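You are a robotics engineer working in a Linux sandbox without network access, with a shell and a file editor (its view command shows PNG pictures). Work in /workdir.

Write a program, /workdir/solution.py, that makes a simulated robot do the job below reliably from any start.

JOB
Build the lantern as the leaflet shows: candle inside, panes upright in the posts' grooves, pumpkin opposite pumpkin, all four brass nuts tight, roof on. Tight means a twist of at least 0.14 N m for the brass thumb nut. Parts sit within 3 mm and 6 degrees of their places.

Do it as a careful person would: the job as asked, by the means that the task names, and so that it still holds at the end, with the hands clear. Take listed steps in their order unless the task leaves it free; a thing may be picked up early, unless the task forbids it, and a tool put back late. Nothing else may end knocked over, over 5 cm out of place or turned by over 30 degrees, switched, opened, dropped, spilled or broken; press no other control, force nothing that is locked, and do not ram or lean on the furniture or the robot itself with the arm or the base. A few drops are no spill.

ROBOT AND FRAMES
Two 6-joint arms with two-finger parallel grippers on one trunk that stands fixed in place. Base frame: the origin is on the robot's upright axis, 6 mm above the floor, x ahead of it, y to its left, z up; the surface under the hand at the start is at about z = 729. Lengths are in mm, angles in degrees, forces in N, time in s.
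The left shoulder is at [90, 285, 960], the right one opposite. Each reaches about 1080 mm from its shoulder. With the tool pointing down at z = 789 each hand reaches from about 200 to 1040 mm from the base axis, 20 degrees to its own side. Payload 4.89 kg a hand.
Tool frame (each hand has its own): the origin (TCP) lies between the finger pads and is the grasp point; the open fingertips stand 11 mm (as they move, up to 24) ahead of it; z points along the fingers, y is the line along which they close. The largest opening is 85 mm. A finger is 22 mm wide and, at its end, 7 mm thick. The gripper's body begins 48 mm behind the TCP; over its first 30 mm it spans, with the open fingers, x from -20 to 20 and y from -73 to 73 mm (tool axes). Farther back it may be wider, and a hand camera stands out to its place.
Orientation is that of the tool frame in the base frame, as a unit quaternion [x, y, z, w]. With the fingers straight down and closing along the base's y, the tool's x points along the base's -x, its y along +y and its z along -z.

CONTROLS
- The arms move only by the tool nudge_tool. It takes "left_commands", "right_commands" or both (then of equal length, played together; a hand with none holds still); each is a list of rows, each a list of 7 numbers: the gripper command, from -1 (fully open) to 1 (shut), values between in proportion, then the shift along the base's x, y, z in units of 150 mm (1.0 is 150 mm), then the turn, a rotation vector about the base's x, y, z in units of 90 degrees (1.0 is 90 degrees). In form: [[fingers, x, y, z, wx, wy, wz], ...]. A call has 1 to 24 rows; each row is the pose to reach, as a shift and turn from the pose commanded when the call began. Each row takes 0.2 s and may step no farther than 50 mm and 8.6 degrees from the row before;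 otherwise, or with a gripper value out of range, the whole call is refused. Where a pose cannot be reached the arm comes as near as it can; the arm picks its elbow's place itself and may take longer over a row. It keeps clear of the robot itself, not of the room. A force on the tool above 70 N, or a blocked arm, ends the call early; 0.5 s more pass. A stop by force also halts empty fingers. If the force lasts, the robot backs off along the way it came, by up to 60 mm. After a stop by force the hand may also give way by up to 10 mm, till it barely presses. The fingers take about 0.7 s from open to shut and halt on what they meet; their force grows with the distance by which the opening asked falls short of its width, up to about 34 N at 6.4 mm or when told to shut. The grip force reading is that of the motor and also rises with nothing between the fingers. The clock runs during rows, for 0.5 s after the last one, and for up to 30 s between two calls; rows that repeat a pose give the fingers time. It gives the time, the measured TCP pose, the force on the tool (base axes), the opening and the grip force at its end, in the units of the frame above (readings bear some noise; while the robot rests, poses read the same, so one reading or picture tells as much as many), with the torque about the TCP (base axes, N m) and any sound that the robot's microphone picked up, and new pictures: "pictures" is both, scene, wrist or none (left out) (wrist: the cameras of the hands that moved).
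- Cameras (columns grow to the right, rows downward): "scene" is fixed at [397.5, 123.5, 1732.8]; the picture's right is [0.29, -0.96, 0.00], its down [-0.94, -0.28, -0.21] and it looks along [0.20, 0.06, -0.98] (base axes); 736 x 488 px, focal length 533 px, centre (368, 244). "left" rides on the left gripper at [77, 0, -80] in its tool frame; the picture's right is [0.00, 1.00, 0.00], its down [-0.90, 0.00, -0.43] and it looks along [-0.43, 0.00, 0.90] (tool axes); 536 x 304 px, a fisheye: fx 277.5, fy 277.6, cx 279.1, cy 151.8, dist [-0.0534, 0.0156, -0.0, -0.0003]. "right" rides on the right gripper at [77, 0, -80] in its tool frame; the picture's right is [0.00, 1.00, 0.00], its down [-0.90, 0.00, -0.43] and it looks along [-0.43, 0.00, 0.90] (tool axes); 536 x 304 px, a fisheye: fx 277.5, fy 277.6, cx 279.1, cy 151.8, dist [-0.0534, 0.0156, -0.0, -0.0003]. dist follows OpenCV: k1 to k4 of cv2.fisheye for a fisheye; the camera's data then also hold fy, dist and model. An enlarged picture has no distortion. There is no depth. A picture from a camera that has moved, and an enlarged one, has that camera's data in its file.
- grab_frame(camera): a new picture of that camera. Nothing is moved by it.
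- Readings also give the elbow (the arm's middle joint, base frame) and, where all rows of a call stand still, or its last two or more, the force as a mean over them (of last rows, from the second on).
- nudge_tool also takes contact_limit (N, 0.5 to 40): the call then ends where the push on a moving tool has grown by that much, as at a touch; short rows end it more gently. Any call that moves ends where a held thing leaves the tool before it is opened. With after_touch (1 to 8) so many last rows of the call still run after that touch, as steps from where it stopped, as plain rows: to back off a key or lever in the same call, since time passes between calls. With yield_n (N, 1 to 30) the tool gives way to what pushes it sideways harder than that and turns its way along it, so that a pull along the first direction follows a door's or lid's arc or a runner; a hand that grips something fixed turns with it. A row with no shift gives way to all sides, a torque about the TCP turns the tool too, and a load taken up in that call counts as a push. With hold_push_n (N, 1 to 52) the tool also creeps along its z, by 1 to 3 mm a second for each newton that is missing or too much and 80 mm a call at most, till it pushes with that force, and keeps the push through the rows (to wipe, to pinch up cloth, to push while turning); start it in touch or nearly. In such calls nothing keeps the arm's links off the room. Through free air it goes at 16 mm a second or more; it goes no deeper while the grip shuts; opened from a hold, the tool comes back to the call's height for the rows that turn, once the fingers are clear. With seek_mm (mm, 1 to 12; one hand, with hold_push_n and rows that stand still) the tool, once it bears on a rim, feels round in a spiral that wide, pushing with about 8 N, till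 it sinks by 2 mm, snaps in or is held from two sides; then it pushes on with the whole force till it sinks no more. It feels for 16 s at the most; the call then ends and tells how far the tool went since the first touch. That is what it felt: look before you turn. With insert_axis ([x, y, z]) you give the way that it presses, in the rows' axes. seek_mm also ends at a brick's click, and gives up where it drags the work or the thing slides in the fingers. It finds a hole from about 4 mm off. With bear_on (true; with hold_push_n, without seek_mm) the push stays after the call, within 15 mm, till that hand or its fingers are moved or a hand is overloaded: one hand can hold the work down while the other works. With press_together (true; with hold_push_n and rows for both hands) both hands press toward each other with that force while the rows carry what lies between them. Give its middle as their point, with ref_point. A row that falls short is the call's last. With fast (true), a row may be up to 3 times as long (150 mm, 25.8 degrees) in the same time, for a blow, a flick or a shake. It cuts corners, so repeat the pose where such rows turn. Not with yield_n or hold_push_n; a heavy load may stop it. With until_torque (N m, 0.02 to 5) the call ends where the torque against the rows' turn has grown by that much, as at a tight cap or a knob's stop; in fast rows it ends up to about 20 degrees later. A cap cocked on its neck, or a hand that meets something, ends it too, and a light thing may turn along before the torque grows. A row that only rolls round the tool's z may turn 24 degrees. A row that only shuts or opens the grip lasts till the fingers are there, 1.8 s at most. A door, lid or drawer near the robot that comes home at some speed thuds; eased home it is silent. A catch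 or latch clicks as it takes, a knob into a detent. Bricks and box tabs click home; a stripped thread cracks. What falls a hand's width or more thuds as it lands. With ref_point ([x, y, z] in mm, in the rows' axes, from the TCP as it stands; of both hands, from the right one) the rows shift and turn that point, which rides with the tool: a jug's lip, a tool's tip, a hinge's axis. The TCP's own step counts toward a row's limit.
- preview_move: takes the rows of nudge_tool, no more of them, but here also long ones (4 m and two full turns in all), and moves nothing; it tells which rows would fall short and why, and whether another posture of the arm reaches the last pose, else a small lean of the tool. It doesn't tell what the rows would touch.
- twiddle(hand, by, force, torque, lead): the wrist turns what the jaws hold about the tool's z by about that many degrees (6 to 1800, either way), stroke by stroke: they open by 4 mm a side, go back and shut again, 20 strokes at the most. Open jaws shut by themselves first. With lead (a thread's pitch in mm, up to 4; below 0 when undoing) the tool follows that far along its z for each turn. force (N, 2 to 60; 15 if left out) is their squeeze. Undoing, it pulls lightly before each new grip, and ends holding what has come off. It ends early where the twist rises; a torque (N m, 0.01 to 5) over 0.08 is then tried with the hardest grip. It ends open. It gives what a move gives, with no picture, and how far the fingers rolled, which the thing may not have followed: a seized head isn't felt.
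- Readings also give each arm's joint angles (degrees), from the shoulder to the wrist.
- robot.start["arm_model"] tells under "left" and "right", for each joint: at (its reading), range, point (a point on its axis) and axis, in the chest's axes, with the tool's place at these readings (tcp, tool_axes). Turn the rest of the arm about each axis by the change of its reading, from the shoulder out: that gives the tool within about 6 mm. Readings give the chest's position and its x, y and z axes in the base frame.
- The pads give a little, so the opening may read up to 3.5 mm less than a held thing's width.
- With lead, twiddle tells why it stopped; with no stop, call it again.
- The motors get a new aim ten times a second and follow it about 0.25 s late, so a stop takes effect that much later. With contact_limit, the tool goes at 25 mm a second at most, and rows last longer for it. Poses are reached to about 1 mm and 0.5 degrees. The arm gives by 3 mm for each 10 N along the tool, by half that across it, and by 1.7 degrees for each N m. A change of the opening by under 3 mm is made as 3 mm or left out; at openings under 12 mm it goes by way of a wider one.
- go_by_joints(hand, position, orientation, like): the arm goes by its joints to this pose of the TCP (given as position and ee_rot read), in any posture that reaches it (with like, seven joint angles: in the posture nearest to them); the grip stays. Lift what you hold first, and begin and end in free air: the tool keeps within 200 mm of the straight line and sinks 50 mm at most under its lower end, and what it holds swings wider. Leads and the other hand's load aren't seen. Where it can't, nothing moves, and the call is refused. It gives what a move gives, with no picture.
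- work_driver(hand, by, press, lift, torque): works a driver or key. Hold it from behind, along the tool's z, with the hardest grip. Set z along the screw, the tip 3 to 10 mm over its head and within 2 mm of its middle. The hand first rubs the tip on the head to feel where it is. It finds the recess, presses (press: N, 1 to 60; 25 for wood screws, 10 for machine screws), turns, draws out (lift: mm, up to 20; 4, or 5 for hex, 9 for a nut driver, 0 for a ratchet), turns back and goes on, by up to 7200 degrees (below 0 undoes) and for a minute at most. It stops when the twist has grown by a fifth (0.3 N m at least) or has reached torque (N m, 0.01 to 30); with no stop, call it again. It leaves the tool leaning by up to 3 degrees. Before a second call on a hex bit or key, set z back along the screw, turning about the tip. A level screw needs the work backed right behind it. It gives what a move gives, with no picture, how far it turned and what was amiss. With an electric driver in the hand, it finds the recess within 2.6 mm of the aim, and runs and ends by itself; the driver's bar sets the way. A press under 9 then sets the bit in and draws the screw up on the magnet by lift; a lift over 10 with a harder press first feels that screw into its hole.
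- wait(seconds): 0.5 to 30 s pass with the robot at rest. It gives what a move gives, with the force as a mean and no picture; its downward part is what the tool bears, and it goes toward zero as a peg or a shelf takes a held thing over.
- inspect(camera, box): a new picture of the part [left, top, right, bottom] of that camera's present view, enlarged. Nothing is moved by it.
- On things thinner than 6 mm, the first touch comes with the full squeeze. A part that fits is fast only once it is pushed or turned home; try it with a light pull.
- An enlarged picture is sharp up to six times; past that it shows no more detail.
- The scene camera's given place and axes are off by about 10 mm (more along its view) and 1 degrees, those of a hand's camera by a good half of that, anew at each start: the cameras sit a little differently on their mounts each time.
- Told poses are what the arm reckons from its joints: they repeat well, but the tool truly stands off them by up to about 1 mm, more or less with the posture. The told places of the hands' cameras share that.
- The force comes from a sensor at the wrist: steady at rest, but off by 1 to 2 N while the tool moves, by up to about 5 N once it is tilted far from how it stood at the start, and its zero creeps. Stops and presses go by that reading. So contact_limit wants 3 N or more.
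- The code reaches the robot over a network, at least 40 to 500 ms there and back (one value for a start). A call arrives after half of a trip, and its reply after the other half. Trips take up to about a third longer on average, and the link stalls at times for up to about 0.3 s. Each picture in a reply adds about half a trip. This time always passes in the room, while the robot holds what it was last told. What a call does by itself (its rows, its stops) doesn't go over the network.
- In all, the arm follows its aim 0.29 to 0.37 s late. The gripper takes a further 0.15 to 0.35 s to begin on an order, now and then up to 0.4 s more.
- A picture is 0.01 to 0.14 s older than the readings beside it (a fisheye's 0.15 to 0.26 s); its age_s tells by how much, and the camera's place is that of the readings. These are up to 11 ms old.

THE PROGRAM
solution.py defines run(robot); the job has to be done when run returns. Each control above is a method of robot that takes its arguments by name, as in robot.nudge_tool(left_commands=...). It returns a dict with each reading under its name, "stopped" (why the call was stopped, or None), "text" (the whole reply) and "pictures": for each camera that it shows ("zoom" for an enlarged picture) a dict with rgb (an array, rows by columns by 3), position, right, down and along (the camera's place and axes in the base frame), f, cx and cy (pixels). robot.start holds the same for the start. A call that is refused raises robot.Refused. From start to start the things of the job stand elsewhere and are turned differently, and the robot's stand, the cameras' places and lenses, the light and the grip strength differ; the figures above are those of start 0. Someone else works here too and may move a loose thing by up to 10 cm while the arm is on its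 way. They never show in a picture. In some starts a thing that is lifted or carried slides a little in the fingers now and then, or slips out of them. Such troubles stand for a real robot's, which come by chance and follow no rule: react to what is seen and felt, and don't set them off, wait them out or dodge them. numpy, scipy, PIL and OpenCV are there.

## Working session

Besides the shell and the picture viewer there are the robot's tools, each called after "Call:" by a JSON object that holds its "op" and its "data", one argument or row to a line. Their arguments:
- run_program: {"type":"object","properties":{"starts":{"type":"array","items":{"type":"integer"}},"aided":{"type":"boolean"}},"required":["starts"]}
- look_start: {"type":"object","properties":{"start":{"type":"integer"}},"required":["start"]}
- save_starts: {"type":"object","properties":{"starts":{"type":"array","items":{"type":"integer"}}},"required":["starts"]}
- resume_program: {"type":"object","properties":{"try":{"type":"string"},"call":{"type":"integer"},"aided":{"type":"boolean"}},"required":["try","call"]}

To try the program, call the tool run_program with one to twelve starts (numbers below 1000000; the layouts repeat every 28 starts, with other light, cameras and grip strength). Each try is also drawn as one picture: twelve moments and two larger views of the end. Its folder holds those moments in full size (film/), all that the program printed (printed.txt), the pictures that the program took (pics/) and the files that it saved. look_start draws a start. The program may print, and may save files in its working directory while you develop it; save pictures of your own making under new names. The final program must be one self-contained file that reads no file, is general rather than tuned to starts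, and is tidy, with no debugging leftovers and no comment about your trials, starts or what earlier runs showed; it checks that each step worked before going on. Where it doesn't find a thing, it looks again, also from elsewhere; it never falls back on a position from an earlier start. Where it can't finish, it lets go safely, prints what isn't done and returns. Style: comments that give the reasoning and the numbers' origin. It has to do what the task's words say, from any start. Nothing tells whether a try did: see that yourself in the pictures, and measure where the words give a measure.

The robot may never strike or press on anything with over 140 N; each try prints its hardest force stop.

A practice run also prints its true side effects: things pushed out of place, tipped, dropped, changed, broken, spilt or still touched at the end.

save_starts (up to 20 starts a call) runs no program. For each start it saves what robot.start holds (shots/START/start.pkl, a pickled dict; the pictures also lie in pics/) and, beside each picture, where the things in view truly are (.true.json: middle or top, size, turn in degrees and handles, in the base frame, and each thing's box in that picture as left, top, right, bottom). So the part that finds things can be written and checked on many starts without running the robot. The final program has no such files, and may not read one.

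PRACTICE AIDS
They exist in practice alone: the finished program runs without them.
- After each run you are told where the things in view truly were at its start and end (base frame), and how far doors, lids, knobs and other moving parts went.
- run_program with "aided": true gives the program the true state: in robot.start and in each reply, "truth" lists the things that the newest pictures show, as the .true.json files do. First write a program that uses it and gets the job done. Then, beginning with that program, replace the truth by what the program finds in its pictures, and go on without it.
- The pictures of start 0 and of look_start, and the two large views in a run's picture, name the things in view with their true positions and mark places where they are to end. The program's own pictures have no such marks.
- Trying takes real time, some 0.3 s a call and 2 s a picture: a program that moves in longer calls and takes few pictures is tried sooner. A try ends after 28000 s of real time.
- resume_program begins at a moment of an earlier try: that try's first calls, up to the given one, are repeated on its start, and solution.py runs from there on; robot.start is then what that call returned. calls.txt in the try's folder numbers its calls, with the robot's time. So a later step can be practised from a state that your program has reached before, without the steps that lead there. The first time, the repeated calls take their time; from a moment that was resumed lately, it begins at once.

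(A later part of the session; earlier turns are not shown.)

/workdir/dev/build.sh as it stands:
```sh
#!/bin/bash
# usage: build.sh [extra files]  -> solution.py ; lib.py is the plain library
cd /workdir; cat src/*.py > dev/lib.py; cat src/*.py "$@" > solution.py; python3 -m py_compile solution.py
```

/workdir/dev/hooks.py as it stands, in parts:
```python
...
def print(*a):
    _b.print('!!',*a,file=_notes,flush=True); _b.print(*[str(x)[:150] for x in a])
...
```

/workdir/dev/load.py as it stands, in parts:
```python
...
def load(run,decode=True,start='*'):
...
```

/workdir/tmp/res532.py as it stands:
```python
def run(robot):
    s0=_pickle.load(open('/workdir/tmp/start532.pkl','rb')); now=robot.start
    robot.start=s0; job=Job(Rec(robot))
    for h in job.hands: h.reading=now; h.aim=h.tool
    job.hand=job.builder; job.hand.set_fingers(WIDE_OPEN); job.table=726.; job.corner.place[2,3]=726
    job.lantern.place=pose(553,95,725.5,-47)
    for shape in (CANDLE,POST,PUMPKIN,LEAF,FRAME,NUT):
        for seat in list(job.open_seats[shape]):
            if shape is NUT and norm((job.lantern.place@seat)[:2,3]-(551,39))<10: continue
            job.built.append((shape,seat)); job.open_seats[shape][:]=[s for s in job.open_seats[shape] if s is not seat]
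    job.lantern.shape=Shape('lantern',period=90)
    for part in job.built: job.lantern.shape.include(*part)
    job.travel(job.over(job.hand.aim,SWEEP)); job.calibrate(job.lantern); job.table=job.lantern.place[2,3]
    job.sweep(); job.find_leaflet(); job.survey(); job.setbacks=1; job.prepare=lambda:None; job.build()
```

```bash
cd /workdir && cat src/30_arm.py; cat dev/hooks.py; cat dev/rec.py
```

```text
# ---------------------------------------------------------------- arms

FINGERS_DOWN = turn(y=180)
WIDE_OPEN = 85.0
TOUCH = 4.0  # N; the force reads up to 2 N off while the arm moves
ROW_MM, ROW_DEGREES, ROLL_DEGREES, MAX_ROWS = 45.0, 7.4, 22.6, 24  # just within nudge_tool's limits


def tool_pose(position, yaw, lean=(0, 0, 0)):
    """Fingers down, turned by yaw (0: camera toward the robot), then leant over."""
    return twist([*position, *lean]) @ pose(yaw=yaw) @ FINGERS_DOWN


class Hand:
    """One arm with its gripper and camera."""

    # Link lengths as robot.start["arm_model"] gives them: upper arm, forearm, sideways
    # offset of the wrist, first to second wrist joint, wrist to TCP.
    UPPER, FORE, OFFSET, WRIST, TOOL = 425.0, 392.0, 134.0, 100.0, 242.0
    GIRTH = 62.0           # how far a wrist joint's housing reaches from its centre
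    STRAIGHT_DOWN = 875.0  # how far the hand gets without leaning, as high as parts are carried

    def __init__(self, robot, side, facing, corner):
        self.robot, self.side, self.facing, self.corner = robot, side, facing, corner
        self.outward = 1 if side == "left" else -1
        self.reading = start = robot.start
        first_joints = np.array(start["arm_model"][side]["point"][0]) * [(1, 1, 1), (1, -1, 1)]
        self.shoulder, self.other_shoulder = apply(facing, start["chest position"] + first_joints @ start["chest axes"])
        self.aim = self.tool
        self.opening = min(self.width, WIDE_OPEN)
        self.lens = start["pictures"][side]
        self.first_mount = inv(self.tool) @ self.told_camera(self.lens)
        self.mount_samples = [np.zeros(6)]
        self.mount = self.first_mount  # the camera in the tool frame, as told
        self.mount_error = np.eye(4)   # where it truly sits, seen from there
        self.calibrated = False
        self.load = None               # the shape in the fingers
        self.grip = None               # its place in the tool frame
        self.grasp = None              # how it was meant to be held
        self.source = None             # where it can be put back
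        self.knocks = 0                # how often it has run into something

    # -- readings

    @property
    def tool(self):
        place = pose(*self.reading[self.side + "_position"])
        place[:3, :3] = Rotation.from_quat(self.reading[self.side + "_ee_rot"]).as_matrix()
        return self.facing @ place

    @property
    def width(self):
        return self.reading[self.side + "_width"]

    @property
    def torque(self):
        return np.array(self.reading[self.side + "_ft_torque"])

    def told_camera(self, picture):
        place = pose(*picture["position"])
        place[:3, :3] = Rotation.from_matrix(np.c_[picture["right"], picture["down"], picture["along"]]).as_matrix()
        return self.facing @ place

    # -- reach

    def stretch(self, point):
        return norm((point - self.shoulder)[:2])

    def heading(self, wrist):
        """Direction of the arm's plane, which passes beside the wrist."""
        x, y = (wrist - self.shoulder)[:2]
        aside = np.arcsin(min(1.0, self.OFFSET / self.stretch(wrist)))
        return np.degrees(np.arctan2(y, x) + self.outward * aside)

    def posture(self, place):
        """The centres of the elbow and of the three wrist joints, and the roll joint's angle."""
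        along = place[:3, 2]
        third = place[:3, 3] - self.TOOL * along
        across = pose(yaw=self.heading(third))[:3, 1]
        axis = np.cross(along, across)
        axis /= max(norm(axis), 1e-6)
        second = third - self.WRIST * axis
        offset = self.outward * self.OFFSET * across
        span = second + offset - self.shoulder
        cosine = (self.UPPER ** 2 + span @ span - self.FORE ** 2) / (2 * self.UPPER * norm(span))
        upper_arm = Rotation.from_rotvec(-np.arccos(min(cosine, 1)) * across).apply(self.UPPER * span / norm(span))
        roll = np.arctan2(np.cross(axis, place[:3, 0]) @ along, -axis @ place[:3, 0])
        return np.array([self.shoulder - offset + upper_arm, second + offset, second, third]), np.degrees(roll)

    def reaches(self, place, spare=0.0, opening=WIDE_OPEN):
        """The elbow must stay bent, by under 159 degrees, and the roll under its 175. Hand and wrist keep
        off the trunk, other arm, leaflet and walls, and the elbow out of the room behind, which no camera sees."""
        (elbow, *wrist), roll = self.posture(place)
        body = Thing(gripper_shape(round(opening)), place)
        return (230 + spare < norm(wrist[0] - self.shoulder) < self.UPPER + self.FORE - 8 - spare and abs(roll) < 165
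                and body.corners[:, 0].min() > 185 and wrist[2][0] > 290 and elbow[0] > -140
                and norm((wrist[1] - self.other_shoulder)[:2]) > 335
                and self.corner.distance(wrist).min() > self.GIRTH + spare
                and self.corner.distance(body.skin[::2]).min() > spare)

    def clearance(self, place, opening, points):
        """The least distance between these points and the hand or wrist at that place."""
        wrist = self.posture(place)[0][1:]
        near = points[norm(points - apply(place, -70 * UP), axis=1) < 150]
        return min(Thing(gripper_shape(round(opening)), place).distance(near).min(initial=np.inf),
                   norm(points[::8, None] - wrist, axis=2).min(initial=np.inf) - self.GIRTH)

    def nearest_station(self, place, least=0.0):
        """That pose, drawn toward the middle of the arm's range, by that share at least, till it is in reach."""
        middle = self.shoulder[:2] * [1, 0.6] + [480, 0]
        for share in np.arange(least, 1, 0.02):
            station = pose(*share * (middle - place[:2, 3])) @ place
            if self.reaches(station, spare=20):
                break
        return station

    def coordinates(self, place):
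        """Position, yaw and lean, with the yaw counted the way that the roll joint can go."""
        axis = np.cross(-UP, place[:3, 2])
        lean = axis / max(norm(axis), 1e-9) * np.degrees(np.arctan2(norm(axis), -place[2, 2]))
        yaw = yaw_of(turn(*-lean) @ place @ inv(FINGERS_DOWN))
        heading = self.heading(place[:3, 3] - self.TOOL * place[:3, 2])
        return np.r_[place[:3, 3], heading + wrap(yaw - heading), lean]

    # -- moving

    def path(self, start, end, step=ROW_MM, step_degrees=ROW_DEGREES):
        first, last = self.coordinates(start), self.coordinates(end)
        change = last - first
        rows = int(np.ceil(max(norm(change[:3]) / step, norm(change[3:]) / step_degrees) - 1e-6))
        stations = (first + change * row / rows for row in range(1, rows + 1))
        return [tool_pose(at[:3], at[3], at[4:]) for at in stations]

    def play(self, places, **options):
        """Runs through these poses, one a row. Gives the reason if it was stopped."""
        for first in range(0, len(places), MAX_ROWS):
            start, batch = self.aim, places[first:first + MAX_ROWS]
            fingers = 1 - 2 * self.opening / WIDE_OPEN
            rows, previous = [], np.zeros(3)
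            for place in batch:
                turned = untwist(place @ inv(start))[3:]
                if norm(turned - previous) > 180:  # past half a turn, keep counting the same way round
                    turned *= 1 - 360 / norm(turned)
                motion = apply(inv(self.facing), [(place - start)[:3, 3] / 150, turned / 90])
                rows.append([fingers, *motion.ravel().tolist()])
                previous = turned
            try:
                self.reading = self.robot.nudge_tool(**{self.side + "_commands": rows}, **options)
            except self.robot.Refused as refusal:
                raise Setback(f"a move was refused: {refusal}") from None
            self.aim = batch[-1]
            off = untwist(inv(self.aim) @ self.tool)
            if self.reading["stopped"] or norm(off[:3]) > 8 or norm(off[3:]) > 4:
                self.aim = self.halted_on([start, *batch])
                return self.reading["stopped"] or "the arm fell short"
        return None

    def halted_on(self, places):
        """After a stop, the robot aims at that point of the rows' line which the tool has got to."""
        line, here = np.array([self.coordinates(place) for place in places]), self.coordinates(self.tool)
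        steps = np.diff(line, axis=0)
        shares = ((here - line[:-1]) * steps).sum(axis=1) / ((steps ** 2).sum(axis=1) + 1e-9)
        at = min(line[:-1] + shares.clip(0, 1)[:, None] * steps, key=lambda point: norm(point - here))
        return tool_pose(at[:3], at[3], at[4:]) if norm(at - here) < 2 else self.tool

    def go(self, *places, step=ROW_MM, step_degrees=ROW_DEGREES, rest=0):
        """Moves through free air; rest rows at the end let the arm come to a stand."""
        rows = []
        for start, end in zip((self.aim, *places), places):
            rows += self.path(start, end, step, step_degrees)
        stopped = self.play(rows + rest * [places[-1]])
        if stopped:
            self.knocks += "blocked" in stopped or "force" in stopped
            raise Setback(f"the {self.side} hand did not arrive: {stopped}")

    def feel(self, place):
        """Moves slowly; tells whether it touched something on the way."""
        return bool(self.play(self.path(self.aim, place, step=10), contact_limit=TOUCH))

    def settle(self, target, point, tolerance=0.35):
        """Brings a point of the tool onto its aim.

        The arm lands up to 1 mm and half a degree off, but reads where it is. It leaves out or
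        overdoes moves as small as that, so each correction goes by a short detour.
        """
        self.go(target, step=15, rest=1)
        pivot = pose(*apply(target, point))
        for _ in range(3):
            miss = untwist(inv(pivot) @ self.tool @ inv(target) @ pivot)
            askew = norm(miss[3:]) > tolerance
            if norm(miss[:2]) < tolerance and not askew:
                break
            miss[3:] *= askew
            self.aim = pivot @ twist(0.65 * miss) @ inv(pivot) @ self.aim  # the rest is the reading's noise
            wiggle = pose(*point / 2) @ turn(x=1.2 * askew, z=1.2 * askew) @ pose(*-point / 2)
            self.go(raised(target, 1.5) @ wiggle, target, rest=1)

    def set_fingers(self, opening):
        self.opening = opening
        self.play(3 * [self.aim])  # the gripper may begin up to 0.75 s late

    # -- looking

    def view(self, picture):
        # Both readings are rounded; their mean relation is good to a few hundredths.
        self.mount_samples.append(untwist(inv(self.tool @ self.first_mount) @ self.told_camera(picture)))
        self.mount = self.first_mount @ twist(np.median(self.mount_samples, axis=0))
        return View(picture, self)

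    def wide_view(self):
        return self.view(self.robot.grab_frame(camera=self.side)["pictures"][self.side])

    def close_view(self, points, margin=8.0):
        """An enlarged picture of these points, with a margin in mm round them."""
        local = apply(inv(self.tool @ self.mount @ self.mount_error), points)
        pixels = fisheye_pixels(self.lens, local)
        scale = self.lens["f"] / norm(local, axis=1).mean()
        # At least 80 mm across: any closer, the bevels on the edges show as edges of their own.
        extra = max(margin * scale, (80 * scale - np.ptp(pixels, axis=0).max()) / 2)
        size = np.array(self.lens["rgb"].shape[1::-1])
        low = np.clip(pixels.min(axis=0) - extra, 0, size - 40)
        high = np.clip(pixels.max(axis=0) + extra, low + 40, size)
        box = [int(side) for side in (*low, *high)]
        return self.view(self.robot.inspect(camera=self.side, box=box)["pictures"]["zoom"])



np.set_printoptions(precision=2,suppress=True,linewidth=200,formatter={'float':lambda x:f'{x:.2f}'})
SHAPES={s.name:s for s in (BASE,POST,PUMPKIN,LEAF,CANDLE,FRAME,ROOF,NUT,RACK)}
import builtins as _b
_notes=open('notes.txt','w'); _short=[]
def _note(self,*a):
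    _b.print(self.robot.n,*[f'{x:.2f}' if isinstance(x,(float,np.floating)) else x for x in a],file=_notes,flush=True)
Job.note=_note
Hand.force=property(lambda self:np.array(self.reading.get(self.side + "_mean force", self.reading[self.side + "_ft_force"])))
def print(*a):
    _b.print('!!',*a,file=_notes,flush=True); _b.print(*[str(x)[:150] for x in a])
def _checkpoint(job):
    if not job.loose: return
    st=dict(table=job.table,corner=job.corner.place,loose=[(t.shape.name,t.place) for t in job.loose],lantern=job.lantern.place,built=[(s.name,p) for s,p in job.built],
        seats={s.name:v for s,v in job.open_seats.items()},hand=job.hand.side,
        hands={h.side:{k:v for k,v in h.__dict__.items() if k not in('robot','load','corner','grasp')} for h in(job.left,job.right)},
        views=[(dict(v.picture,rgb=cv2.imencode('.png',v.picture['rgb'])[1]),v.hand.side) for v in job.chart.views] if getattr(job,'_saved',None) is not job.chart else job._savedn)
    if isinstance(st['views'],list): job._saved,job._savedn=job.chart,job.robot.n
    for h in st['hands'].values(): h.pop('lens'); h['reading']={k:v for k,v in h['reading'].items() if k!='pictures'}
    with open('states.pkl','ab') as f: _pickle.dump((job.robot.n,st),f)
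    job.note('checkpoint')
Job.checkpoint=_checkpoint
def resumed_job(robot,run,call):
    """a Job as it was at that checkpoint of an earlier try"""
    robot.start=_pickle.load(open(f'/workdir/runs/{run}/log.pkl','rb'))[3]
    for p in robot.start['pictures'].values(): p['rgb']=cv2.imdecode(p['rgb'],1)
    job=Job(Rec(robot)); S={}
    with open(f'/workdir/runs/{run}/states.pkl','rb') as f:
        while f.peek(1): n,s=_pickle.load(f); S[n]=s
    st=S[call]; job.table=st['table']; job.loose=[Thing(SHAPES[n],p) for n,p in st['loose']]; job.built=[(SHAPES[n],p) for n,p in st['built']]
    job.lantern=Thing(Shape('lantern',period=90),st['lantern'])
    job.built=[(BASE,pose())]+[b for b in job.built if b[0] is not BASE]
    for part in job.built: job.lantern.shape.include(*part)
    job.open_seats={SHAPES[n]:v for n,v in st['seats'].items()}; job.hand=getattr(job,st['hand'])
    for side,d in st['hands'].items(): getattr(job,side).__dict__.update(d)
    V=st['views'] if isinstance(st['views'],list) else S[st['views']]['views']
    V=[View(dict(p,rgb=cv2.imdecode(p['rgb'],1)),getattr(job,side)) for p,side in V]
    for v in V: v.opening=85
    job.chart=TableMap(V,job.table); job.find_leaflet(); job.rack=[t for t in job.loose if t.shape is RACK][0]
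    return job
_recognise=recognise
def recognise(view,thing,*a,**k):
    q,p=_recognise(view,thing,*a,**k)
    with open('fits.pkl','ab') as f: _pickle.dump((view.hand.robot.n,thing.shape.name,thing.place,p,q,view.hand.mount_error),f)
    return q,p

import pickle as _pickle, sys as _sys
class Rec:
    """dev only: records each call and reply"""
    def __init__(s,robot,keep_rgb=False):
        s._r=robot; s.start=robot.start; s.Refused=robot.Refused; s._f=open('log.pkl','wb'); s.n=0; s.keep=keep_rgb; s.tag=None
        s._dump('start',{},robot.start)
    def _dump(s,name,kw,r):
        import cv2
        r=dict(r); pics={}
        for c,p in (r.get('pictures') or {}).items():
            p=dict(p); p['rgb']=cv2.imencode('.png',p['rgb'])[1]; pics[c]=p
        r['pictures']=pics
        _pickle.dump((s.n,name,kw,r,s.tag),s._f); s._f.flush()
    def __getattr__(s,name):
        fn=getattr(s._r,name)
        def call(**kw):
            r=fn(**kw); s.n+=1; s.last=r; s._dump(name,kw,r); return r
        return call
```

```bash
cd /workdir && cp shots/532/start.pkl tmp/start532.pkl && python3 -c "
import pickle
s=pickle.load(open('tmp/start532.pkl','rb')); print(s.keys()); print({k:list(v.keys()) for k,v in s['pictures'].items()})
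" && sed -n 595,650p runs/045_start532/calls.txt | cut -c1-160; cat runs/045_start532/printed.txt | head; ls runs/045_start532
```

```text
dict_keys(['stopped', 'text', 'clock', 'left_position', 'left_ee_rot', 'left_ft_force', 'left_ft_torque', 'left_width', 'left_grasp_force', 'left_joint angles', 'left_elbow', 'right_position', 'right_ee_rot', 'right_ft_force', 'right_ft_torque', 'right_width', 'right_grasp_force', 'right_joint angles', 'right_elbow', 'chest position', 'chest axes', 'pictures', 'arm_model'])
{'scene': ['position', 'right', 'down', 'along', 'f', 'cx', 'cy', 'age_s', 'rgb'], 'right': ['position', 'right', 'down', 'along', 'f', 'cx', 'cy', 'fy', 'dist', 'model', 'age_s', 'rgb'], 'left': ['position', 'right', 'down', 'along', 'f', 'cx', 'cy', 'fy', 'dist', 'model', 'age_s', 'rgb']}
595 1167.5 s nudge_tool
596 1168.8 s nudge_tool
597 1170.2 s nudge_tool
598 1172.1 s nudge_tool
599 1173.9 s nudge_tool
600 1175.8 s nudge_tool
601 1177.7 s nudge_tool
602 1179.4 s nudge_tool
603 1181.2 s nudge_tool
604 1182.3 s nudge_tool
605 1185.7 s nudge_tool
606 1185.9 s grab_frame
607 1188.0 s nudge_tool
608 1188.2 s grab_frame
609 1190.3 s nudge_tool
610 1190.4 s grab_frame
611 1192.5 s nudge_tool
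612 1192.7 s grab_frame
613 1194.8 s nudge_tool
614 1195.0 s grab_frame
615 1197.1 s nudge_tool
616 1197.2 s grab_frame
617 1199.4 s nudge_tool
618 1199.6 s grab_frame
619 1201.7 s nudge_tool
620 1201.9 s grab_frame
621 1204.1 s nudge_tool
622 1204.2 s grab_frame
623 1206.3 s nudge_tool
624 1206.5 s grab_frame
625 1208.6 s nudge_tool
626 1208.8 s grab_frame
627 1210.9 s nudge_tool
628 1211.1 s grab_frame
629 1220.3 s nudge_tool
630 1220.5 s inspect
631 1223.7 s nudge_tool
632 1223.9 s inspect
633 1226.1 s nudge_tool
634 1227.6 s nudge_tool
635 1232.2 s nudge_tool
636 1232.4 s grab_frame
637 1234.3 s nudge_tool
638 1234.5 s grab_frame
639 1236.4 s nudge_tool
640 1236.6 s grab_frame
641 1238.5 s nudge_tool
642 1238.7 s grab_frame
643 1240.6 s nudge_tool
644 1240.8 s grab_frame
645 1242.9 s nudge_tool
646 1243.0 s grab_frame
647 1245.0 s nudge_tool
648 1245.1 s grab_frame
649 1247.0 s nudge_tool
650 1247.2 s grab_frame
Setback: the left hand did not arrive: stopped in row 14 (left hand): the held thing left the tool; the commanded pose is now the measured one.
Setback: the left hand did not arrive: stopped in row 5 (left hand): the held thing left the tool; the commanded pose is now the measured one.
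Setback: the left hand did not arrive: stopped in row 3 (left hand): the arm was blocked; the commanded pose is now the measured one.
Setback: the left hand did not arrive: stopped in row 3 (left hand): the arm was blocked; the commanded pose is now the measured one.
Setback: the left hand did not arrive: stopped in row 3 (left hand): the arm was blocked; the commanded pose is now the measured one.
Setback: the left hand did not arrive: the arm fell short.
Setback: the left hand did not arrive: stopped in row 3 (left hand): the arm was blocked; the commanded pose is now the measured one.
Setback: the left hand did not arrive: stopped in row 3 (left hand): the arm was blocked (forearm on something outside); the commanded pose is now the measured one.
Setback: the left hand did not arrive: stopped in row 3 (left hand): the arm was blocked; the commanded pose is now the measured one.
Setback: the left hand did not arrive: stopped in row 3 (left hand): the arm was blocked; the commanded pose is now the measured one.
calls.txt
film
film.png
pics
printed.txt
solution.py
```

```bash
cd /workdir && cat src/35_kit.py; cat src/00_head.py
```

```text
# ---------------------------------------------------------------- the kit

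# The leaflet's steps, each with its parts' seats on the base.
STEPS = {
    CANDLE: [pose(z=DECK)],
    POST: [quarter @ pose(*RODS[2], SOCKET_FLOOR) for quarter in QUARTERS],
    PUMPKIN: [quarter @ pose(0, RODS[2, 1], DECK) for quarter in QUARTERS[0::2]],
    LEAF: [quarter @ pose(0, RODS[2, 1], DECK) for quarter in QUARTERS[1::2]],
    FRAME: [pose(z=POST_TOP)],
    NUT: [quarter @ pose(*RODS[2], FRAME_TOP) for quarter in QUARTERS],
    ROOF: [pose(z=FRAME_TOP - SPIGOT)],
}

# The heights over its seat at which a part meets an edge on its way in.
CATCHES = {
    CANDLE: [RING_TOP - DECK],
    POST: [edge - SOCKET_FLOOR for edge in (ROD_TOP, SHANK_TOP, DECK)],
    **{pane: [POST_TOP - DECK] for pane in PANES},
    FRAME: [edge - POST_TOP for edge in (ROD_TOP, SHANK_TOP)],
    NUT: [ROD_TOP - FRAME_TOP],
    ROOF: [SPIGOT],
}

PITCH = 0.8         # M5
THREAD_START = 4.8  # a nut drops over the rod's tip and meets the thread this far over its seat
TIGHT = 0.14        # N m, as the job asks


def tipped(shape, tilt, spin=0):
    """The shape turned by spin and then tipped toward x, touching the table, its middle over the origin."""
    place = turn(y=tilt) @ turn(z=spin)
    return pose(*-apply(place, shape.middle)[:2], -apply(place, shape.corners)[:, 2].min()) @ place


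NUT_FACETS = [*itertools.product((58, 88, 128, 145), (0, 22.5)), (180, 0)]  # tilt and spin

# The ways in which a thing can rest: as it is laid out, and once it has fallen. Those that
# wide pictures can tell apart come with the colours of their sections at some heights.
RESTS = {
    BASE: [(pose(), [("walnut", 15)])],
    RACK: [(pose(), [("pine", 18), ("vivid", 18)])],
    CANDLE: [(pose(), [("cream", 36), ("amber", 51)]), (tipped(CANDLE, 90), [("cream", 28)])],
    POST: [(pose(), [("pine", 45), ("pine", 80)]), (tipped(POST, 90), [("pine", 14)]), (tipped(POST, 90, 180), [])],
    **{pane: [(pose(z=RACK_FLOOR), [(pane.colour, 82)]), (tipped(pane, 90, 90), [(pane.colour, 3)]), (pose(), [])]
       for pane in PANES},
    FRAME: [(pose(), [("walnut", 7)])],
    NUT: [(pose(), [("brass", 10)])] + [(tipped(NUT, *way), []) for way in NUT_FACETS],
    ROOF: [(pose(), [("black", 7.5)])],
}


class Grasp:
    """A place of the tool in a part's frame.

    With the part in that attitude, the pads close on a point of it and reach depth below that;
    the hand faces yaw, stands so far aside, and leans about the line along which they close.
    """

    def __init__(self, attitude, width, point, depth, yaw, lean, aside=0, risk=0):
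        self.width, self.opening = width, width + 11.0
        dip = 11.0 * abs(np.sin(np.radians(lean)))  # of a leaning pad's lower corner
        tips = pose(*apply(attitude, point) + (dip - depth) * UP, yaw) @ pose(x=aside) @ turn(y=180 + lean)
        self.place = inv(attitude) @ tips @ pose(z=-fingertip(width))
        self.cover = -apply(inv(tips) @ attitude, point)[2]  # how far the fingertips reach past the point
        self.straight = lean == 0 and tilt_of(attitude) == 0
        self.risk = risk + max(0, 6 - depth) / 2


STEEP = (-45, 45, -54, 54)  # leans for what is out of reach otherwise


def standing_grasps(width, points, depths, yaws):
    return [Grasp(pose(), width, *way, lean, risk=10 * (lean in STEEP))
            for *way, lean in itertools.product(points, depths, yaws, (0, -15, 15, -30, 30, *STEEP))]


BAR = (FRAME_WIDTH + FRAME_WINDOW) / 4
GRASPS = {
    BASE: standing_grasps(46.0, [(0, 0, RING_TOP)], [4.2], range(0, 360, 90)),  # by its ring, between the rods
    CANDLE: standing_grasps(38.0, [(0, 0, 25)], [9], range(0, 360, 15)),
    POST: standing_grasps(20.0, [(0, 0, 74)], [16], range(0, 360, 90)),
    **{pane: standing_grasps(PANE_THICKNESS, [(0, 0, 74)], [18, 3, -5], (0, 180)) for pane in PANES},
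    # The frame is wider than the jaws open, so one finger goes into its window.
    FRAME: (standing_grasps(29.5, [(0, -BAR, 10), (0, BAR, 10)], [8.2], (0, 180))
            + standing_grasps(29.5, [(-BAR, 0, 10), (BAR, 0, 10)], [8.2], (90, 270))),
    NUT: standing_grasps(19.6, [(0, 0, 9.5)], [6], range(0, 360, 45)),
    ROOF: standing_grasps(17.0, [(0, 0, 33.5)], [9], range(0, 360, 15)),
}
FINGERTIPS = Grasp(pose(), 0, (0, 0, 0), 0, 0, 0)


class Fallen:
    """How a part that has fallen over is gripped across its axis and stood up.

    sides are the spins that bring two faces between the pads, stations the places on its axis,
    stands the tilts at which it may be let go. One grip turns it by a right angle at the most,
    but a squat part tips onto its foot by itself. One that is nearly a ball can also be taken askew.
    """

    def __init__(self, width, sides, stations, depths, stands, ball=False):
        self.width, self.sides, self.depths, self.stands, self.ball = width, sides, depths, stands, ball
        self.points = [station * UP for station in stations]

    def spin(self, thing):
        return min(self.sides, key=lambda spin: (thing.place @ turn(z=-spin))[2, 0])

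    def grasps(self, thing):
        attitude = turn(y=tilt_of(thing.place)) @ turn(z=self.spin(thing))
        leans = (0, -20, 20, -35, 35, *STEEP)
        across = [Grasp(attitude, self.width, *way)
                  for way in itertools.product(self.points, self.depths, (0, 180), leans)]
        askew = [Grasp(attitude, self.width + 1.4, self.points[0], self.depths[0], *way, risk=6)
                 for way in itertools.product(range(0, 360 * self.ball, 30), leans, (-9, -3, 3, 9))]
        return across + [grasp for grasp in askew if grasp.cover > 2.5]  # else it squirts out


FALLEN = {
    CANDLE: Fallen(38.0, range(0, 360, 2), [25], [13], (0, 12)),
    POST: Fallen(20.0, range(0, 360, 90), [29, 61], [8.5], (0,)),
    **{pane: Fallen(PANE_WIDTH, (90, 270), [13, 73], [12, 1.7], (0,)) for pane in PANES},  # by its edges
    NUT: Fallen(19.6, range(0, 360, 2), [9.3], [8, 6], (0, 18), ball=True),
    ROOF: Fallen(60.0, range(0, 360, 90), [7.5], [6], (0, 35)),
}


def turned_over(thing):
    """The place at which a post or the frame fills the same space with its other end up."""
    return thing.place @ pose(*2 * thing.shape.middle, 90) @ turn(x=180)


def equivalents(shape, place):
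    return [place @ turn(z=angle) for angle in range(0, 360, shape.period or 15)]


def fit_rests(view, thing, table, span, doubt, blockers):
    """A part's fits, as (quality, place), for those ways of resting that suit the height of its hint."""
    shape, fits = thing.shape, []
    rests = [Thing(shape, pose(*thing.middle[:2], table) @ rest) for rest, _ in RESTS[shape]]
    misfits = np.array([abs(rest.middle[2] - thing.middle[2]) for rest in rests])
    for rest in itertools.compress(rests, misfits < misfits.min() + 4.5):
        quality, place = recognise(view, rest, span, all_turns(shape, None if rest.upright else 360), doubt, blockers)
        fits.append((quality, tilted_like(rest.place, place)))
    return fits


def fit_anyhow(views, thing, table, blockers):
    """The best fit of a part that may as well lean on something as rest on the table."""
    span = max(14, 0.7 * thing.shape.middle[2])  # the hint for a long part is vague along it
    rested = [place for view in views for _, place in fit_rests(view, thing, table, span, ON_TABLE, blockers)]
    fits = []
    for places, doubt, bonus in ((rested, ON_TABLE, 0.06), (rested + search_askew(views, thing, blockers), ASKEW, 0)):
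        for guess in (Thing(thing.shape, place) for place in places):
            for _ in range(3):
                _, guess.place = fit(views, guess, doubt, blockers)
            if guess.corners[:, 2].min() > table - 4 and colour_share(views, guess, blockers) > 0.35:
                quality = np.mean([fit([view], guess, ARM_ERROR, blockers)[0] for view in views])
                fits.append((quality + bonus, guess.place))
    return best([(0.0, thing.place), *fits])


"""Builds the harvest lantern in the leaflet's order: candle, posts, pumpkin panes,
leaf panes, frame, nuts, roof.

Parts are found by colour in a sweep of wide pictures and then measured by fitting
their edges to enlarged ones. The fits have about 0.7 mm of play a side, so the
hand's camera is first calibrated on the lantern's base, and both the lantern and
the part in the fingers are measured anew before each part goes in. Lengths are in
mm, angles in degrees; poses are 4 x 4 matrices in the base frame, which is first
turned so that the table lies ahead.
"""
import contextlib
import functools
import itertools

import cv2
import numpy as np
from scipy import ndimage, optimize
from scipy.spatial import ConvexHull
from scipy.spatial.transform import Rotation


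class Setback(Exception):
    """A step did not work; its text tells what was seen or felt."""
```

```bash
cd /workdir && dev/build.sh dev/rec.py dev/hooks.py tmp/res532.py && echo ok
```

```text
ok
```

Call:
{"op": "resume_program", "data": {
  "try": "045_start532",
  "call": 605
}}

```text
start 532: the simulator could not run this start; take another
```

```bash
cd /workdir; ls -t runs | head -5; free -m; df -h /workdir | tail -1; ls runs/046_start532 2>/dev/null
```

```text
047_start532
045_start532
045_start528
045_start527
045_start525
               total        used        free      shared  buff/cache   available
Mem:            3984         359        3599          13         262        3625
Swap:              0           0           0
/dev/vda        252G  4.1G   78G   5% /
```

```bash
cd /workdir && ls -la runs/047_start532; cat runs/047_start532/printed.txt 2>/dev/null | head -30; cat runs/047_start532/notes.txt 2>/dev/null | head -50; uptime
```

```text
total 19320
drwxr-xr-x   4 agent agent     4096 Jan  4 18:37 .
drwxr-xr-x 168 agent agent     4096 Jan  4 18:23 ..
drwxr-xr-x   2 agent agent     4096 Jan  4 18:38 .link
-rw-r--r--   1 agent agent    21725 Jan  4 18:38 fits.pkl
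-rw-r--r--   1 agent agent 16627840 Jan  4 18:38 log.pkl
-rw-r--r--   1 agent agent     1078 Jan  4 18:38 notes.txt
drwxr-xr-x   2 agent agent     4096 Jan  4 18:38 pics
-rw-r--r--   1 agent agent      102 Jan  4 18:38 printed.txt
-rw-r--r--   1 agent agent   113038 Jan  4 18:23 solution.py
-rw-r--r--   1 agent agent  2988634 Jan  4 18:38 states.pkl
Setback: the candle is not where it was looked for.
Setback: the post is not where it was looked for.
26 calibrated 12 [6.31 3.76 1.09 -0.55 -0.27 -0.20] [552.59 95.79 724.57 0.00 0.00 -46.95]
50 leaflet 0.62 [801.95 211.01 724.57 0.00 0.00 2.00]
50 wall 0.18 512.00 88.50
50 wall 0.17 208.00 -1.50
74 checkpoint
74 checkpoint
74   strays 0.27 [626.86 115.91 824.57] 0.36 [591.11 206.41 744.57]
76 candle? 0.20 0.09 [574.70 227.11 743.57 29.16 86.53 -29.16] 90.00
82   anyhow 0.00 [591.11 206.41 722.07 0.00 0.00 0.00] 0.00
84 candle? 0.17 0.01 [435.01 695.22 743.57 126.92 0.80 -126.92] 90.00
!! Setback: the candle is not where it was looked for.
84 checkpoint
84   strays 0.37 [572.47 97.95 820.57] 0.10 [703.42 306.78 872.57]
86 post? 0.24 0.00 [582.16 86.02 724.56 -0.00 -0.00 -137.22] 0.00
92   anyhow 0.00 [572.47 97.95 775.72 0.00 0.00 0.00] 0.00
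95 post? 0.13 0.00 [1006.24 132.33 724.58 0.00 0.00 1.55] 0.00
98 post? 0.37 0.02 [819.99 321.27 724.55 0.00 0.00 -89.30] 0.00
104   anyhow 0.00 [811.25 308.02 724.57 0.00 0.00 30.00] 0.00
!! Setback: the post is not where it was looked for.
104 checkpoint
104   strays 0.18 [606.20 91.14 836.57] 0.06 [564.77 211.50 760.57]
 18:39:00 up  1:03,  0 users,  load average: 0.15, 0.06, 0.11
```

```bash
cd /workdir && (dmesg 2>/dev/null | tail -5); sed -i 's/^    job.lantern.shape=Shape(.lantern.,period=90)/    job.open_seats={k:v for k,v in job.open_seats.items() if v}\n&/' tmp/res532.py && sed -i 's/job.sweep(); job.find_leaflet(); job.survey();/job.survey(); job.find_leaflet(); job.take_stock();/' tmp/res532.py && cat tmp/res532.py && dev/build.sh dev/rec.py dev/hooks.py tmp/res532.py
```

```text
def run(robot):
    s0=_pickle.load(open('/workdir/tmp/start532.pkl','rb')); now=robot.start
    robot.start=s0; job=Job(Rec(robot))
    for h in job.hands: h.reading=now; h.aim=h.tool
    job.hand=job.builder; job.hand.set_fingers(WIDE_OPEN); job.table=726.; job.corner.place[2,3]=726
    job.lantern.place=pose(553,95,725.5,-47)
    for shape in (CANDLE,POST,PUMPKIN,LEAF,FRAME,NUT):
        for seat in list(job.open_seats[shape]):
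            if shape is NUT and norm((job.lantern.place@seat)[:2,3]-(551,39))<10: continue
            job.built.append((shape,seat)); job.open_seats[shape][:]=[s for s in job.open_seats[shape] if s is not seat]
    job.open_seats={k:v for k,v in job.open_seats.items() if v}
    job.lantern.shape=Shape('lantern',period=90)
    for part in job.built: job.lantern.shape.include(*part)
    job.travel(job.over(job.hand.aim,SWEEP)); job.calibrate(job.lantern); job.table=job.lantern.place[2,3]
    job.survey(); job.find_leaflet(); job.take_stock(); job.setbacks=1; job.prepare=lambda:None; job.build()
```

Call:
{"op": "resume_program", "data": {
  "try": "045_start532",
  "call": 605
}}

```text
start 532: the program ran to its end; ended at 1683 s after 214 calls; force stops 0; side effects: none; picture: runs/048_start532/film.png
truly, at the start (base frame, mm): lantern base middle [554.0, 93.0, 788.0], turned -45.0 degrees; grooved post middle [491.0, 405.0, 771.0], turned -82.0 degrees; grooved post middle [585.0, 523.0, 771.0], turned 22.0 degrees; grooved post middle [757.0, 449.0, 771.0], turned -89.0 degrees; grooved post middle [705.0, 506.0, 771.0], turned 177.0 degrees; pumpkin pane middle [579.0, 304.0, 775.0], turned -127.0 degrees; leaf pane middle [544.0, 330.0, 775.0], turned -127.0 degrees; pumpkin pane middle [614.0, 277.0, 775.0], turned -127.0 degrees; leaf pane middle [649.0, 250.0, 775.0], turned -127.0 degrees; battery candle middle [694.0, 27.0, 756.0], turned 180.0 degrees; lantern frame middle [621.0, -90.0, 731.0], turned -6.0 degrees; lantern roof middle [736.0, -43.0, 746.0], turned 88.0 degrees; brass thumb nut middle [706.0, 145.0, 735.0], turned -146.0 degrees; brass thumb nut middle [369.0, -21.0, 735.0], turned -86.0 degrees; brass thumb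 nut middle [570.0, -184.0, 735.0], turned 92.0 degrees; brass thumb nut middle [755.0, 86.0, 735.0], turned -169.0 degrees
truly, at the end (base frame, mm): lantern base middle [554.0, 95.0, 788.0], turned -47.0 degrees; grooved post middle [551.0, 39.0, 785.0], turned 43.0 degrees; grooved post middle [497.0, 98.0, 785.0], turned -47.0 degrees; grooved post middle [555.0, 152.0, 785.0], turned -137.0 degrees; grooved post middle [610.0, 94.0, 785.0], turned 133.0 degrees; leaf pane middle [527.0, 125.0, 786.0], turned -137.0 degrees; pumpkin pane middle [523.0, 68.0, 786.0], turned 133.0 degrees; leaf pane middle [580.0, 67.0, 786.0], turned -137.0 degrees; lantern frame middle [553.0, 95.0, 835.0], turned -47.0 degrees; lantern roof middle [553.0, 95.0, 855.0], turned 133.0 degrees; brass thumb nut middle [610.0, 93.0, 850.0], turned -120.0 degrees; brass thumb nut middle [551.0, 39.0, 850.0], turned 14.0 degrees; brass thumb nut middle [497.0, 97.0, 850.0], turned 106.0 degrees; brass thumb nut middle [556.0, 152.0, 850.0], turned -167.0 degrees; tail feather middle [581.0, -456.0, 779.0], turned -89.0 degrees; tail feather middle [580.0, -412.0, 779.0], turned -89.0 degrees
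Setback: the nut could not be gripped where it was.
The lantern is built.
```

```bash
cd /workdir && cat runs/048_start532/notes.txt | cut -c1-170
```

```text
26 calibrated 12 [6.45 4.21 0.52 -0.53 -0.28 -0.21] [552.59 95.81 725.27 0.00 0.00 -46.95]
50 leaflet 0.62 [802.21 211.45 725.27 0.00 0.00 2.00]
50 wall 0.18 510.00 88.00
50 wall 0.17 198.00 -2.00
50 checkpoint
50 checkpoint
50   strays 0.21 [549.25 163.85 797.27] 0.08 [551.86 223.11 873.27]
52 nut? 0.71 0.86 [414.82 715.36 734.40 100.44 39.06 -104.01] 88.00
58   anyhow 0.84 [414.81 715.32 733.18 97.97 38.32 -106.60] 85.39
62   at wall [2.33 0.22 -0.03] [1.70 -1.70 -1.00]
63   pinched 22.70 [1.64 -1.76 -1.02]
64   drawn 22.70 [1.90 -0.90 -0.60] None
!! Setback: the nut could not be gripped where it was.
97 checkpoint
97   strays 0.28 [554.52 152.35 777.27] 0.07 [525.68 269.61 873.27]
100 nut? 0.75 0.63 [414.57 602.91 734.40 99.05 40.69 -102.56] 88.00
106   anyhow 0.88 [414.20 602.76 734.58 96.38 39.76 -105.38] 85.14
106   cost 14.70 [407.68 596.17 751.85 44.17 0.44 0.42 -0.00] [559.78 530.99 750.94 60.00 4.21 -2.43 0.00]
109   again 0.92 [-0.14 0.15 0.27 -0.08 -0.00 0.01]
112   gripped 19.70 [0.02 0.26 -0.01 0.02 0.00 0.30] [-0.05 -0.72 0.48]
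116   load [0.28 0.62 -0.01 0.13 0.00 0.79] 0.88 0.87 [0.63 0.11 -0.54 0.21 -0.09 0.17] 19.70
116   foot 0.65 [0.42 -0.12 -0.04]
119   lowered [0.00 0.00] [0.24 0.71] 1.35 [0.07 -0.03 -0.03]
121 checkpoint
121   strays 0.28 [554.52 152.35 777.27] 0.07 [525.68 269.61 873.27]
123 nut? 0.77 0.74 [566.59 542.93 734.41 88.71 51.46 -91.87] 88.00
129   anyhow 0.91 [566.31 542.72 734.58 89.98 11.67 -60.19] 85.36
129   cost 5.57 [554.31 522.73 753.70 60.03 29.84 -18.31 0.00] [571.98 532.03 756.30 -0.00 -0.00 32.36 0.00]
132   again 0.92 [0.23 0.15 0.78 0.16 -0.16 -0.02]
135   gripped 20.00 [-0.05 -0.43 -0.09 0.37 -0.15 -0.07] [0.90 -1.23 -0.53]
139   load [0.23 0.67 0.14 0.23 0.00 -0.19] 0.91 0.88 [0.06 0.01 0.08 -0.01 -0.34 0.18] 20.00
139   foot 0.00 [0.00 0.00 0.00]
142   lowered [0.00 0.00] [-0.06 0.32] 0.35 [0.11 -0.12 -0.15]
144 checkpoint
144   strays 0.28 [554.52 152.35 777.27] 0.07 [525.68 269.61 873.27]
146 nut? 0.89 0.82 [564.93 532.51 725.40 0.00 0.00 -1.00] 0.00
152   anyhow 0.86 [565.46 532.20 724.15 0.00 -0.01 -0.94] 0.01
152   cost 0.00
155   again 0.82 [0.21 -0.35 0.42 -0.00 0.01 -0.14]
158   gripped 19.70 [0.14 0.45 -0.06 0.23 -0.12 0.06] [0.00 -0.20 -0.06]
162   load [-0.06 0.54 -0.01 0.06 0.00 0.12] 0.86 0.87 [-0.52 0.02 0.68 -0.17 0.23 0.02] 19.70
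162   foot 0.00 [0.00 0.00 0.00]
163   lantern 0.72 [-0.10 -0.02 -0.02]
163   guides [-0.01 0.16]
165   lowered [0.00 0.00] [0.74 -0.48] -0.88 [0.16 0.12 -0.21]
168   stroke 4.01 False 0.01 [-0.30 -0.30 2.60] 19.70
170   stroke 3.31 False 0.01 [-0.50 -0.10 2.60] 19.70
172   stroke 2.61 False 0.01 [-0.30 -0.50 2.40] 19.70
174   stroke 1.91 False 0.01 [-0.40 -0.20 2.90] 19.70
176   stroke 1.21 False 0.00 [-0.10 -0.40 2.40] 19.70
178   stroke 0.51 False 0.03 [0.20 -0.60 2.90] 19.70
181   stroke -0.01 True -0.17 [0.20 -0.50 -0.40] 19.70
186   twist [-0.00 0.17 0.22 0.20] [-1.70 -0.20 5.10] 20.00
190   lantern 0.74 [0.44 0.35 -0.18]
191   sits 0.93 0.52 [0.13 0.28 0.22 0.01 0.03 -5.69] 1641.70
191 checkpoint
193 roof? 0.86 0.98 [736.17 -42.80 725.41 0.00 0.00 -2.38] 0.00
193   cost 0.00
196   again 0.87 [-0.20 -0.12 -0.17 0.01 0.02 -0.01]
200   gripped 16.70 [0.11 -0.02 0.78 -0.24 -0.20 0.33] [0.34 -0.41 -0.50]
201   low [-46.36 110.28] [-46.36 110.28] [-182.93 138.71]
205   load [-0.18 0.53 -0.03 -0.26 0.00 0.39] 0.94 0.95 [-0.16 0.02 0.25 -0.01 0.14 0.00] 16.70
205   foot 0.00 [0.00 0.00 0.00]
206   lantern 0.72 [0.03 -0.28 0.06]
206   guides
208   lowered [0.00 0.00] [-0.20 -0.28] -0.10 [-0.02 0.03 0.29]
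212   lantern 0.75 [-0.22 0.13 -0.05]
213   sits 0.89 0.94 [-0.09 0.00 0.31 0.03 0.05 0.33] 1679.50
!! The lantern is built.
```

View /workdir/runs/048_start532/film.png

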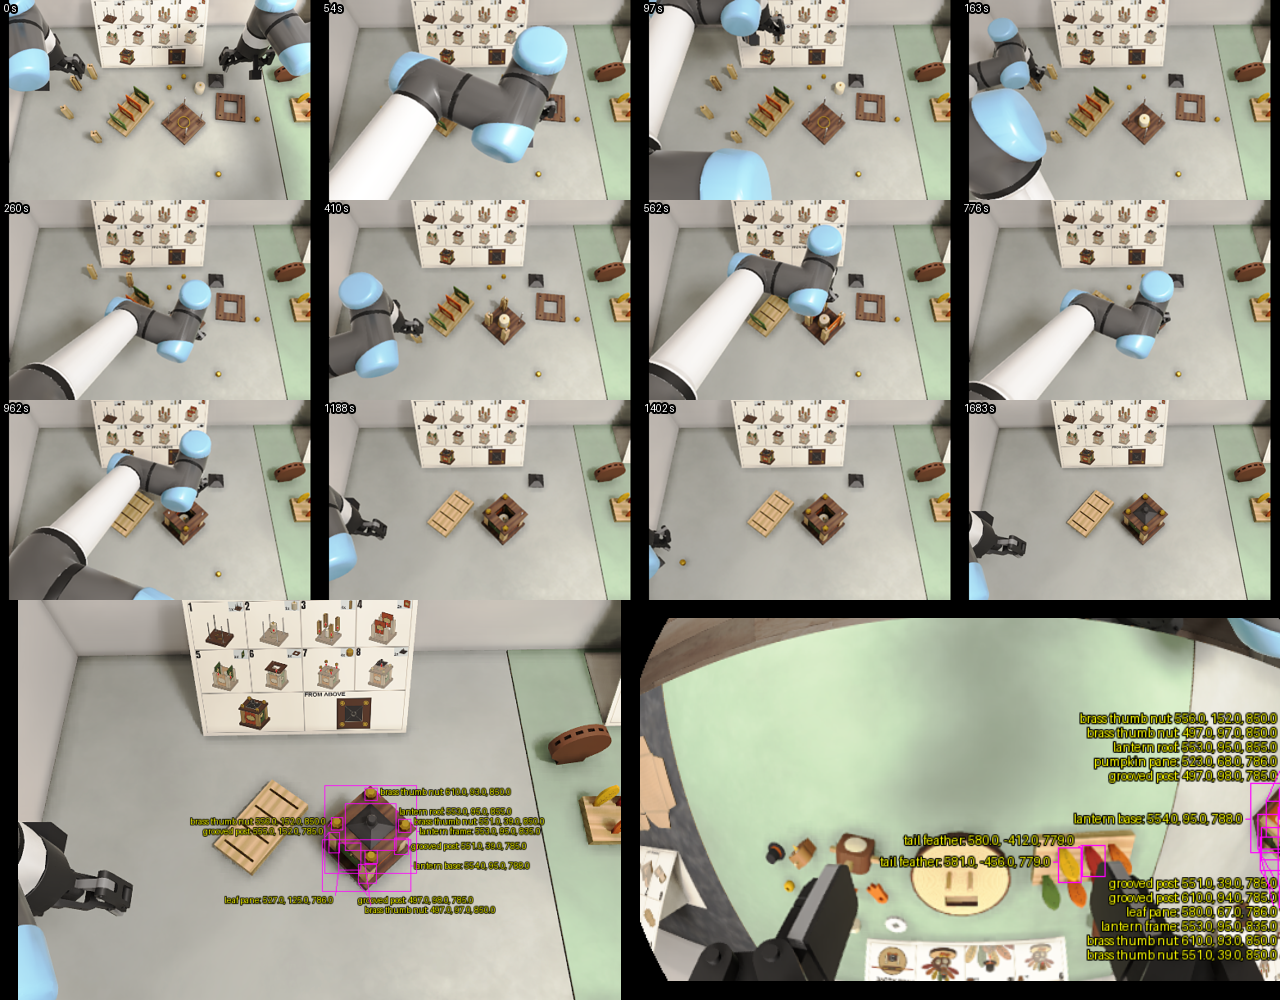

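```bash
cd /workdir && rm -rf runs/047_start532 && python3 dev/final.py && cp solution.py tmp/solution_049.py && rm -rf tmp/src_049 && cp -r src tmp/src_049 && wc solution.py && grep -n "DEV\|note(\|checkpoint\|pickle\|open(" solution.py | head
```

```text
2127 lines; long: []
  2127  12786 105638 solution.py
```

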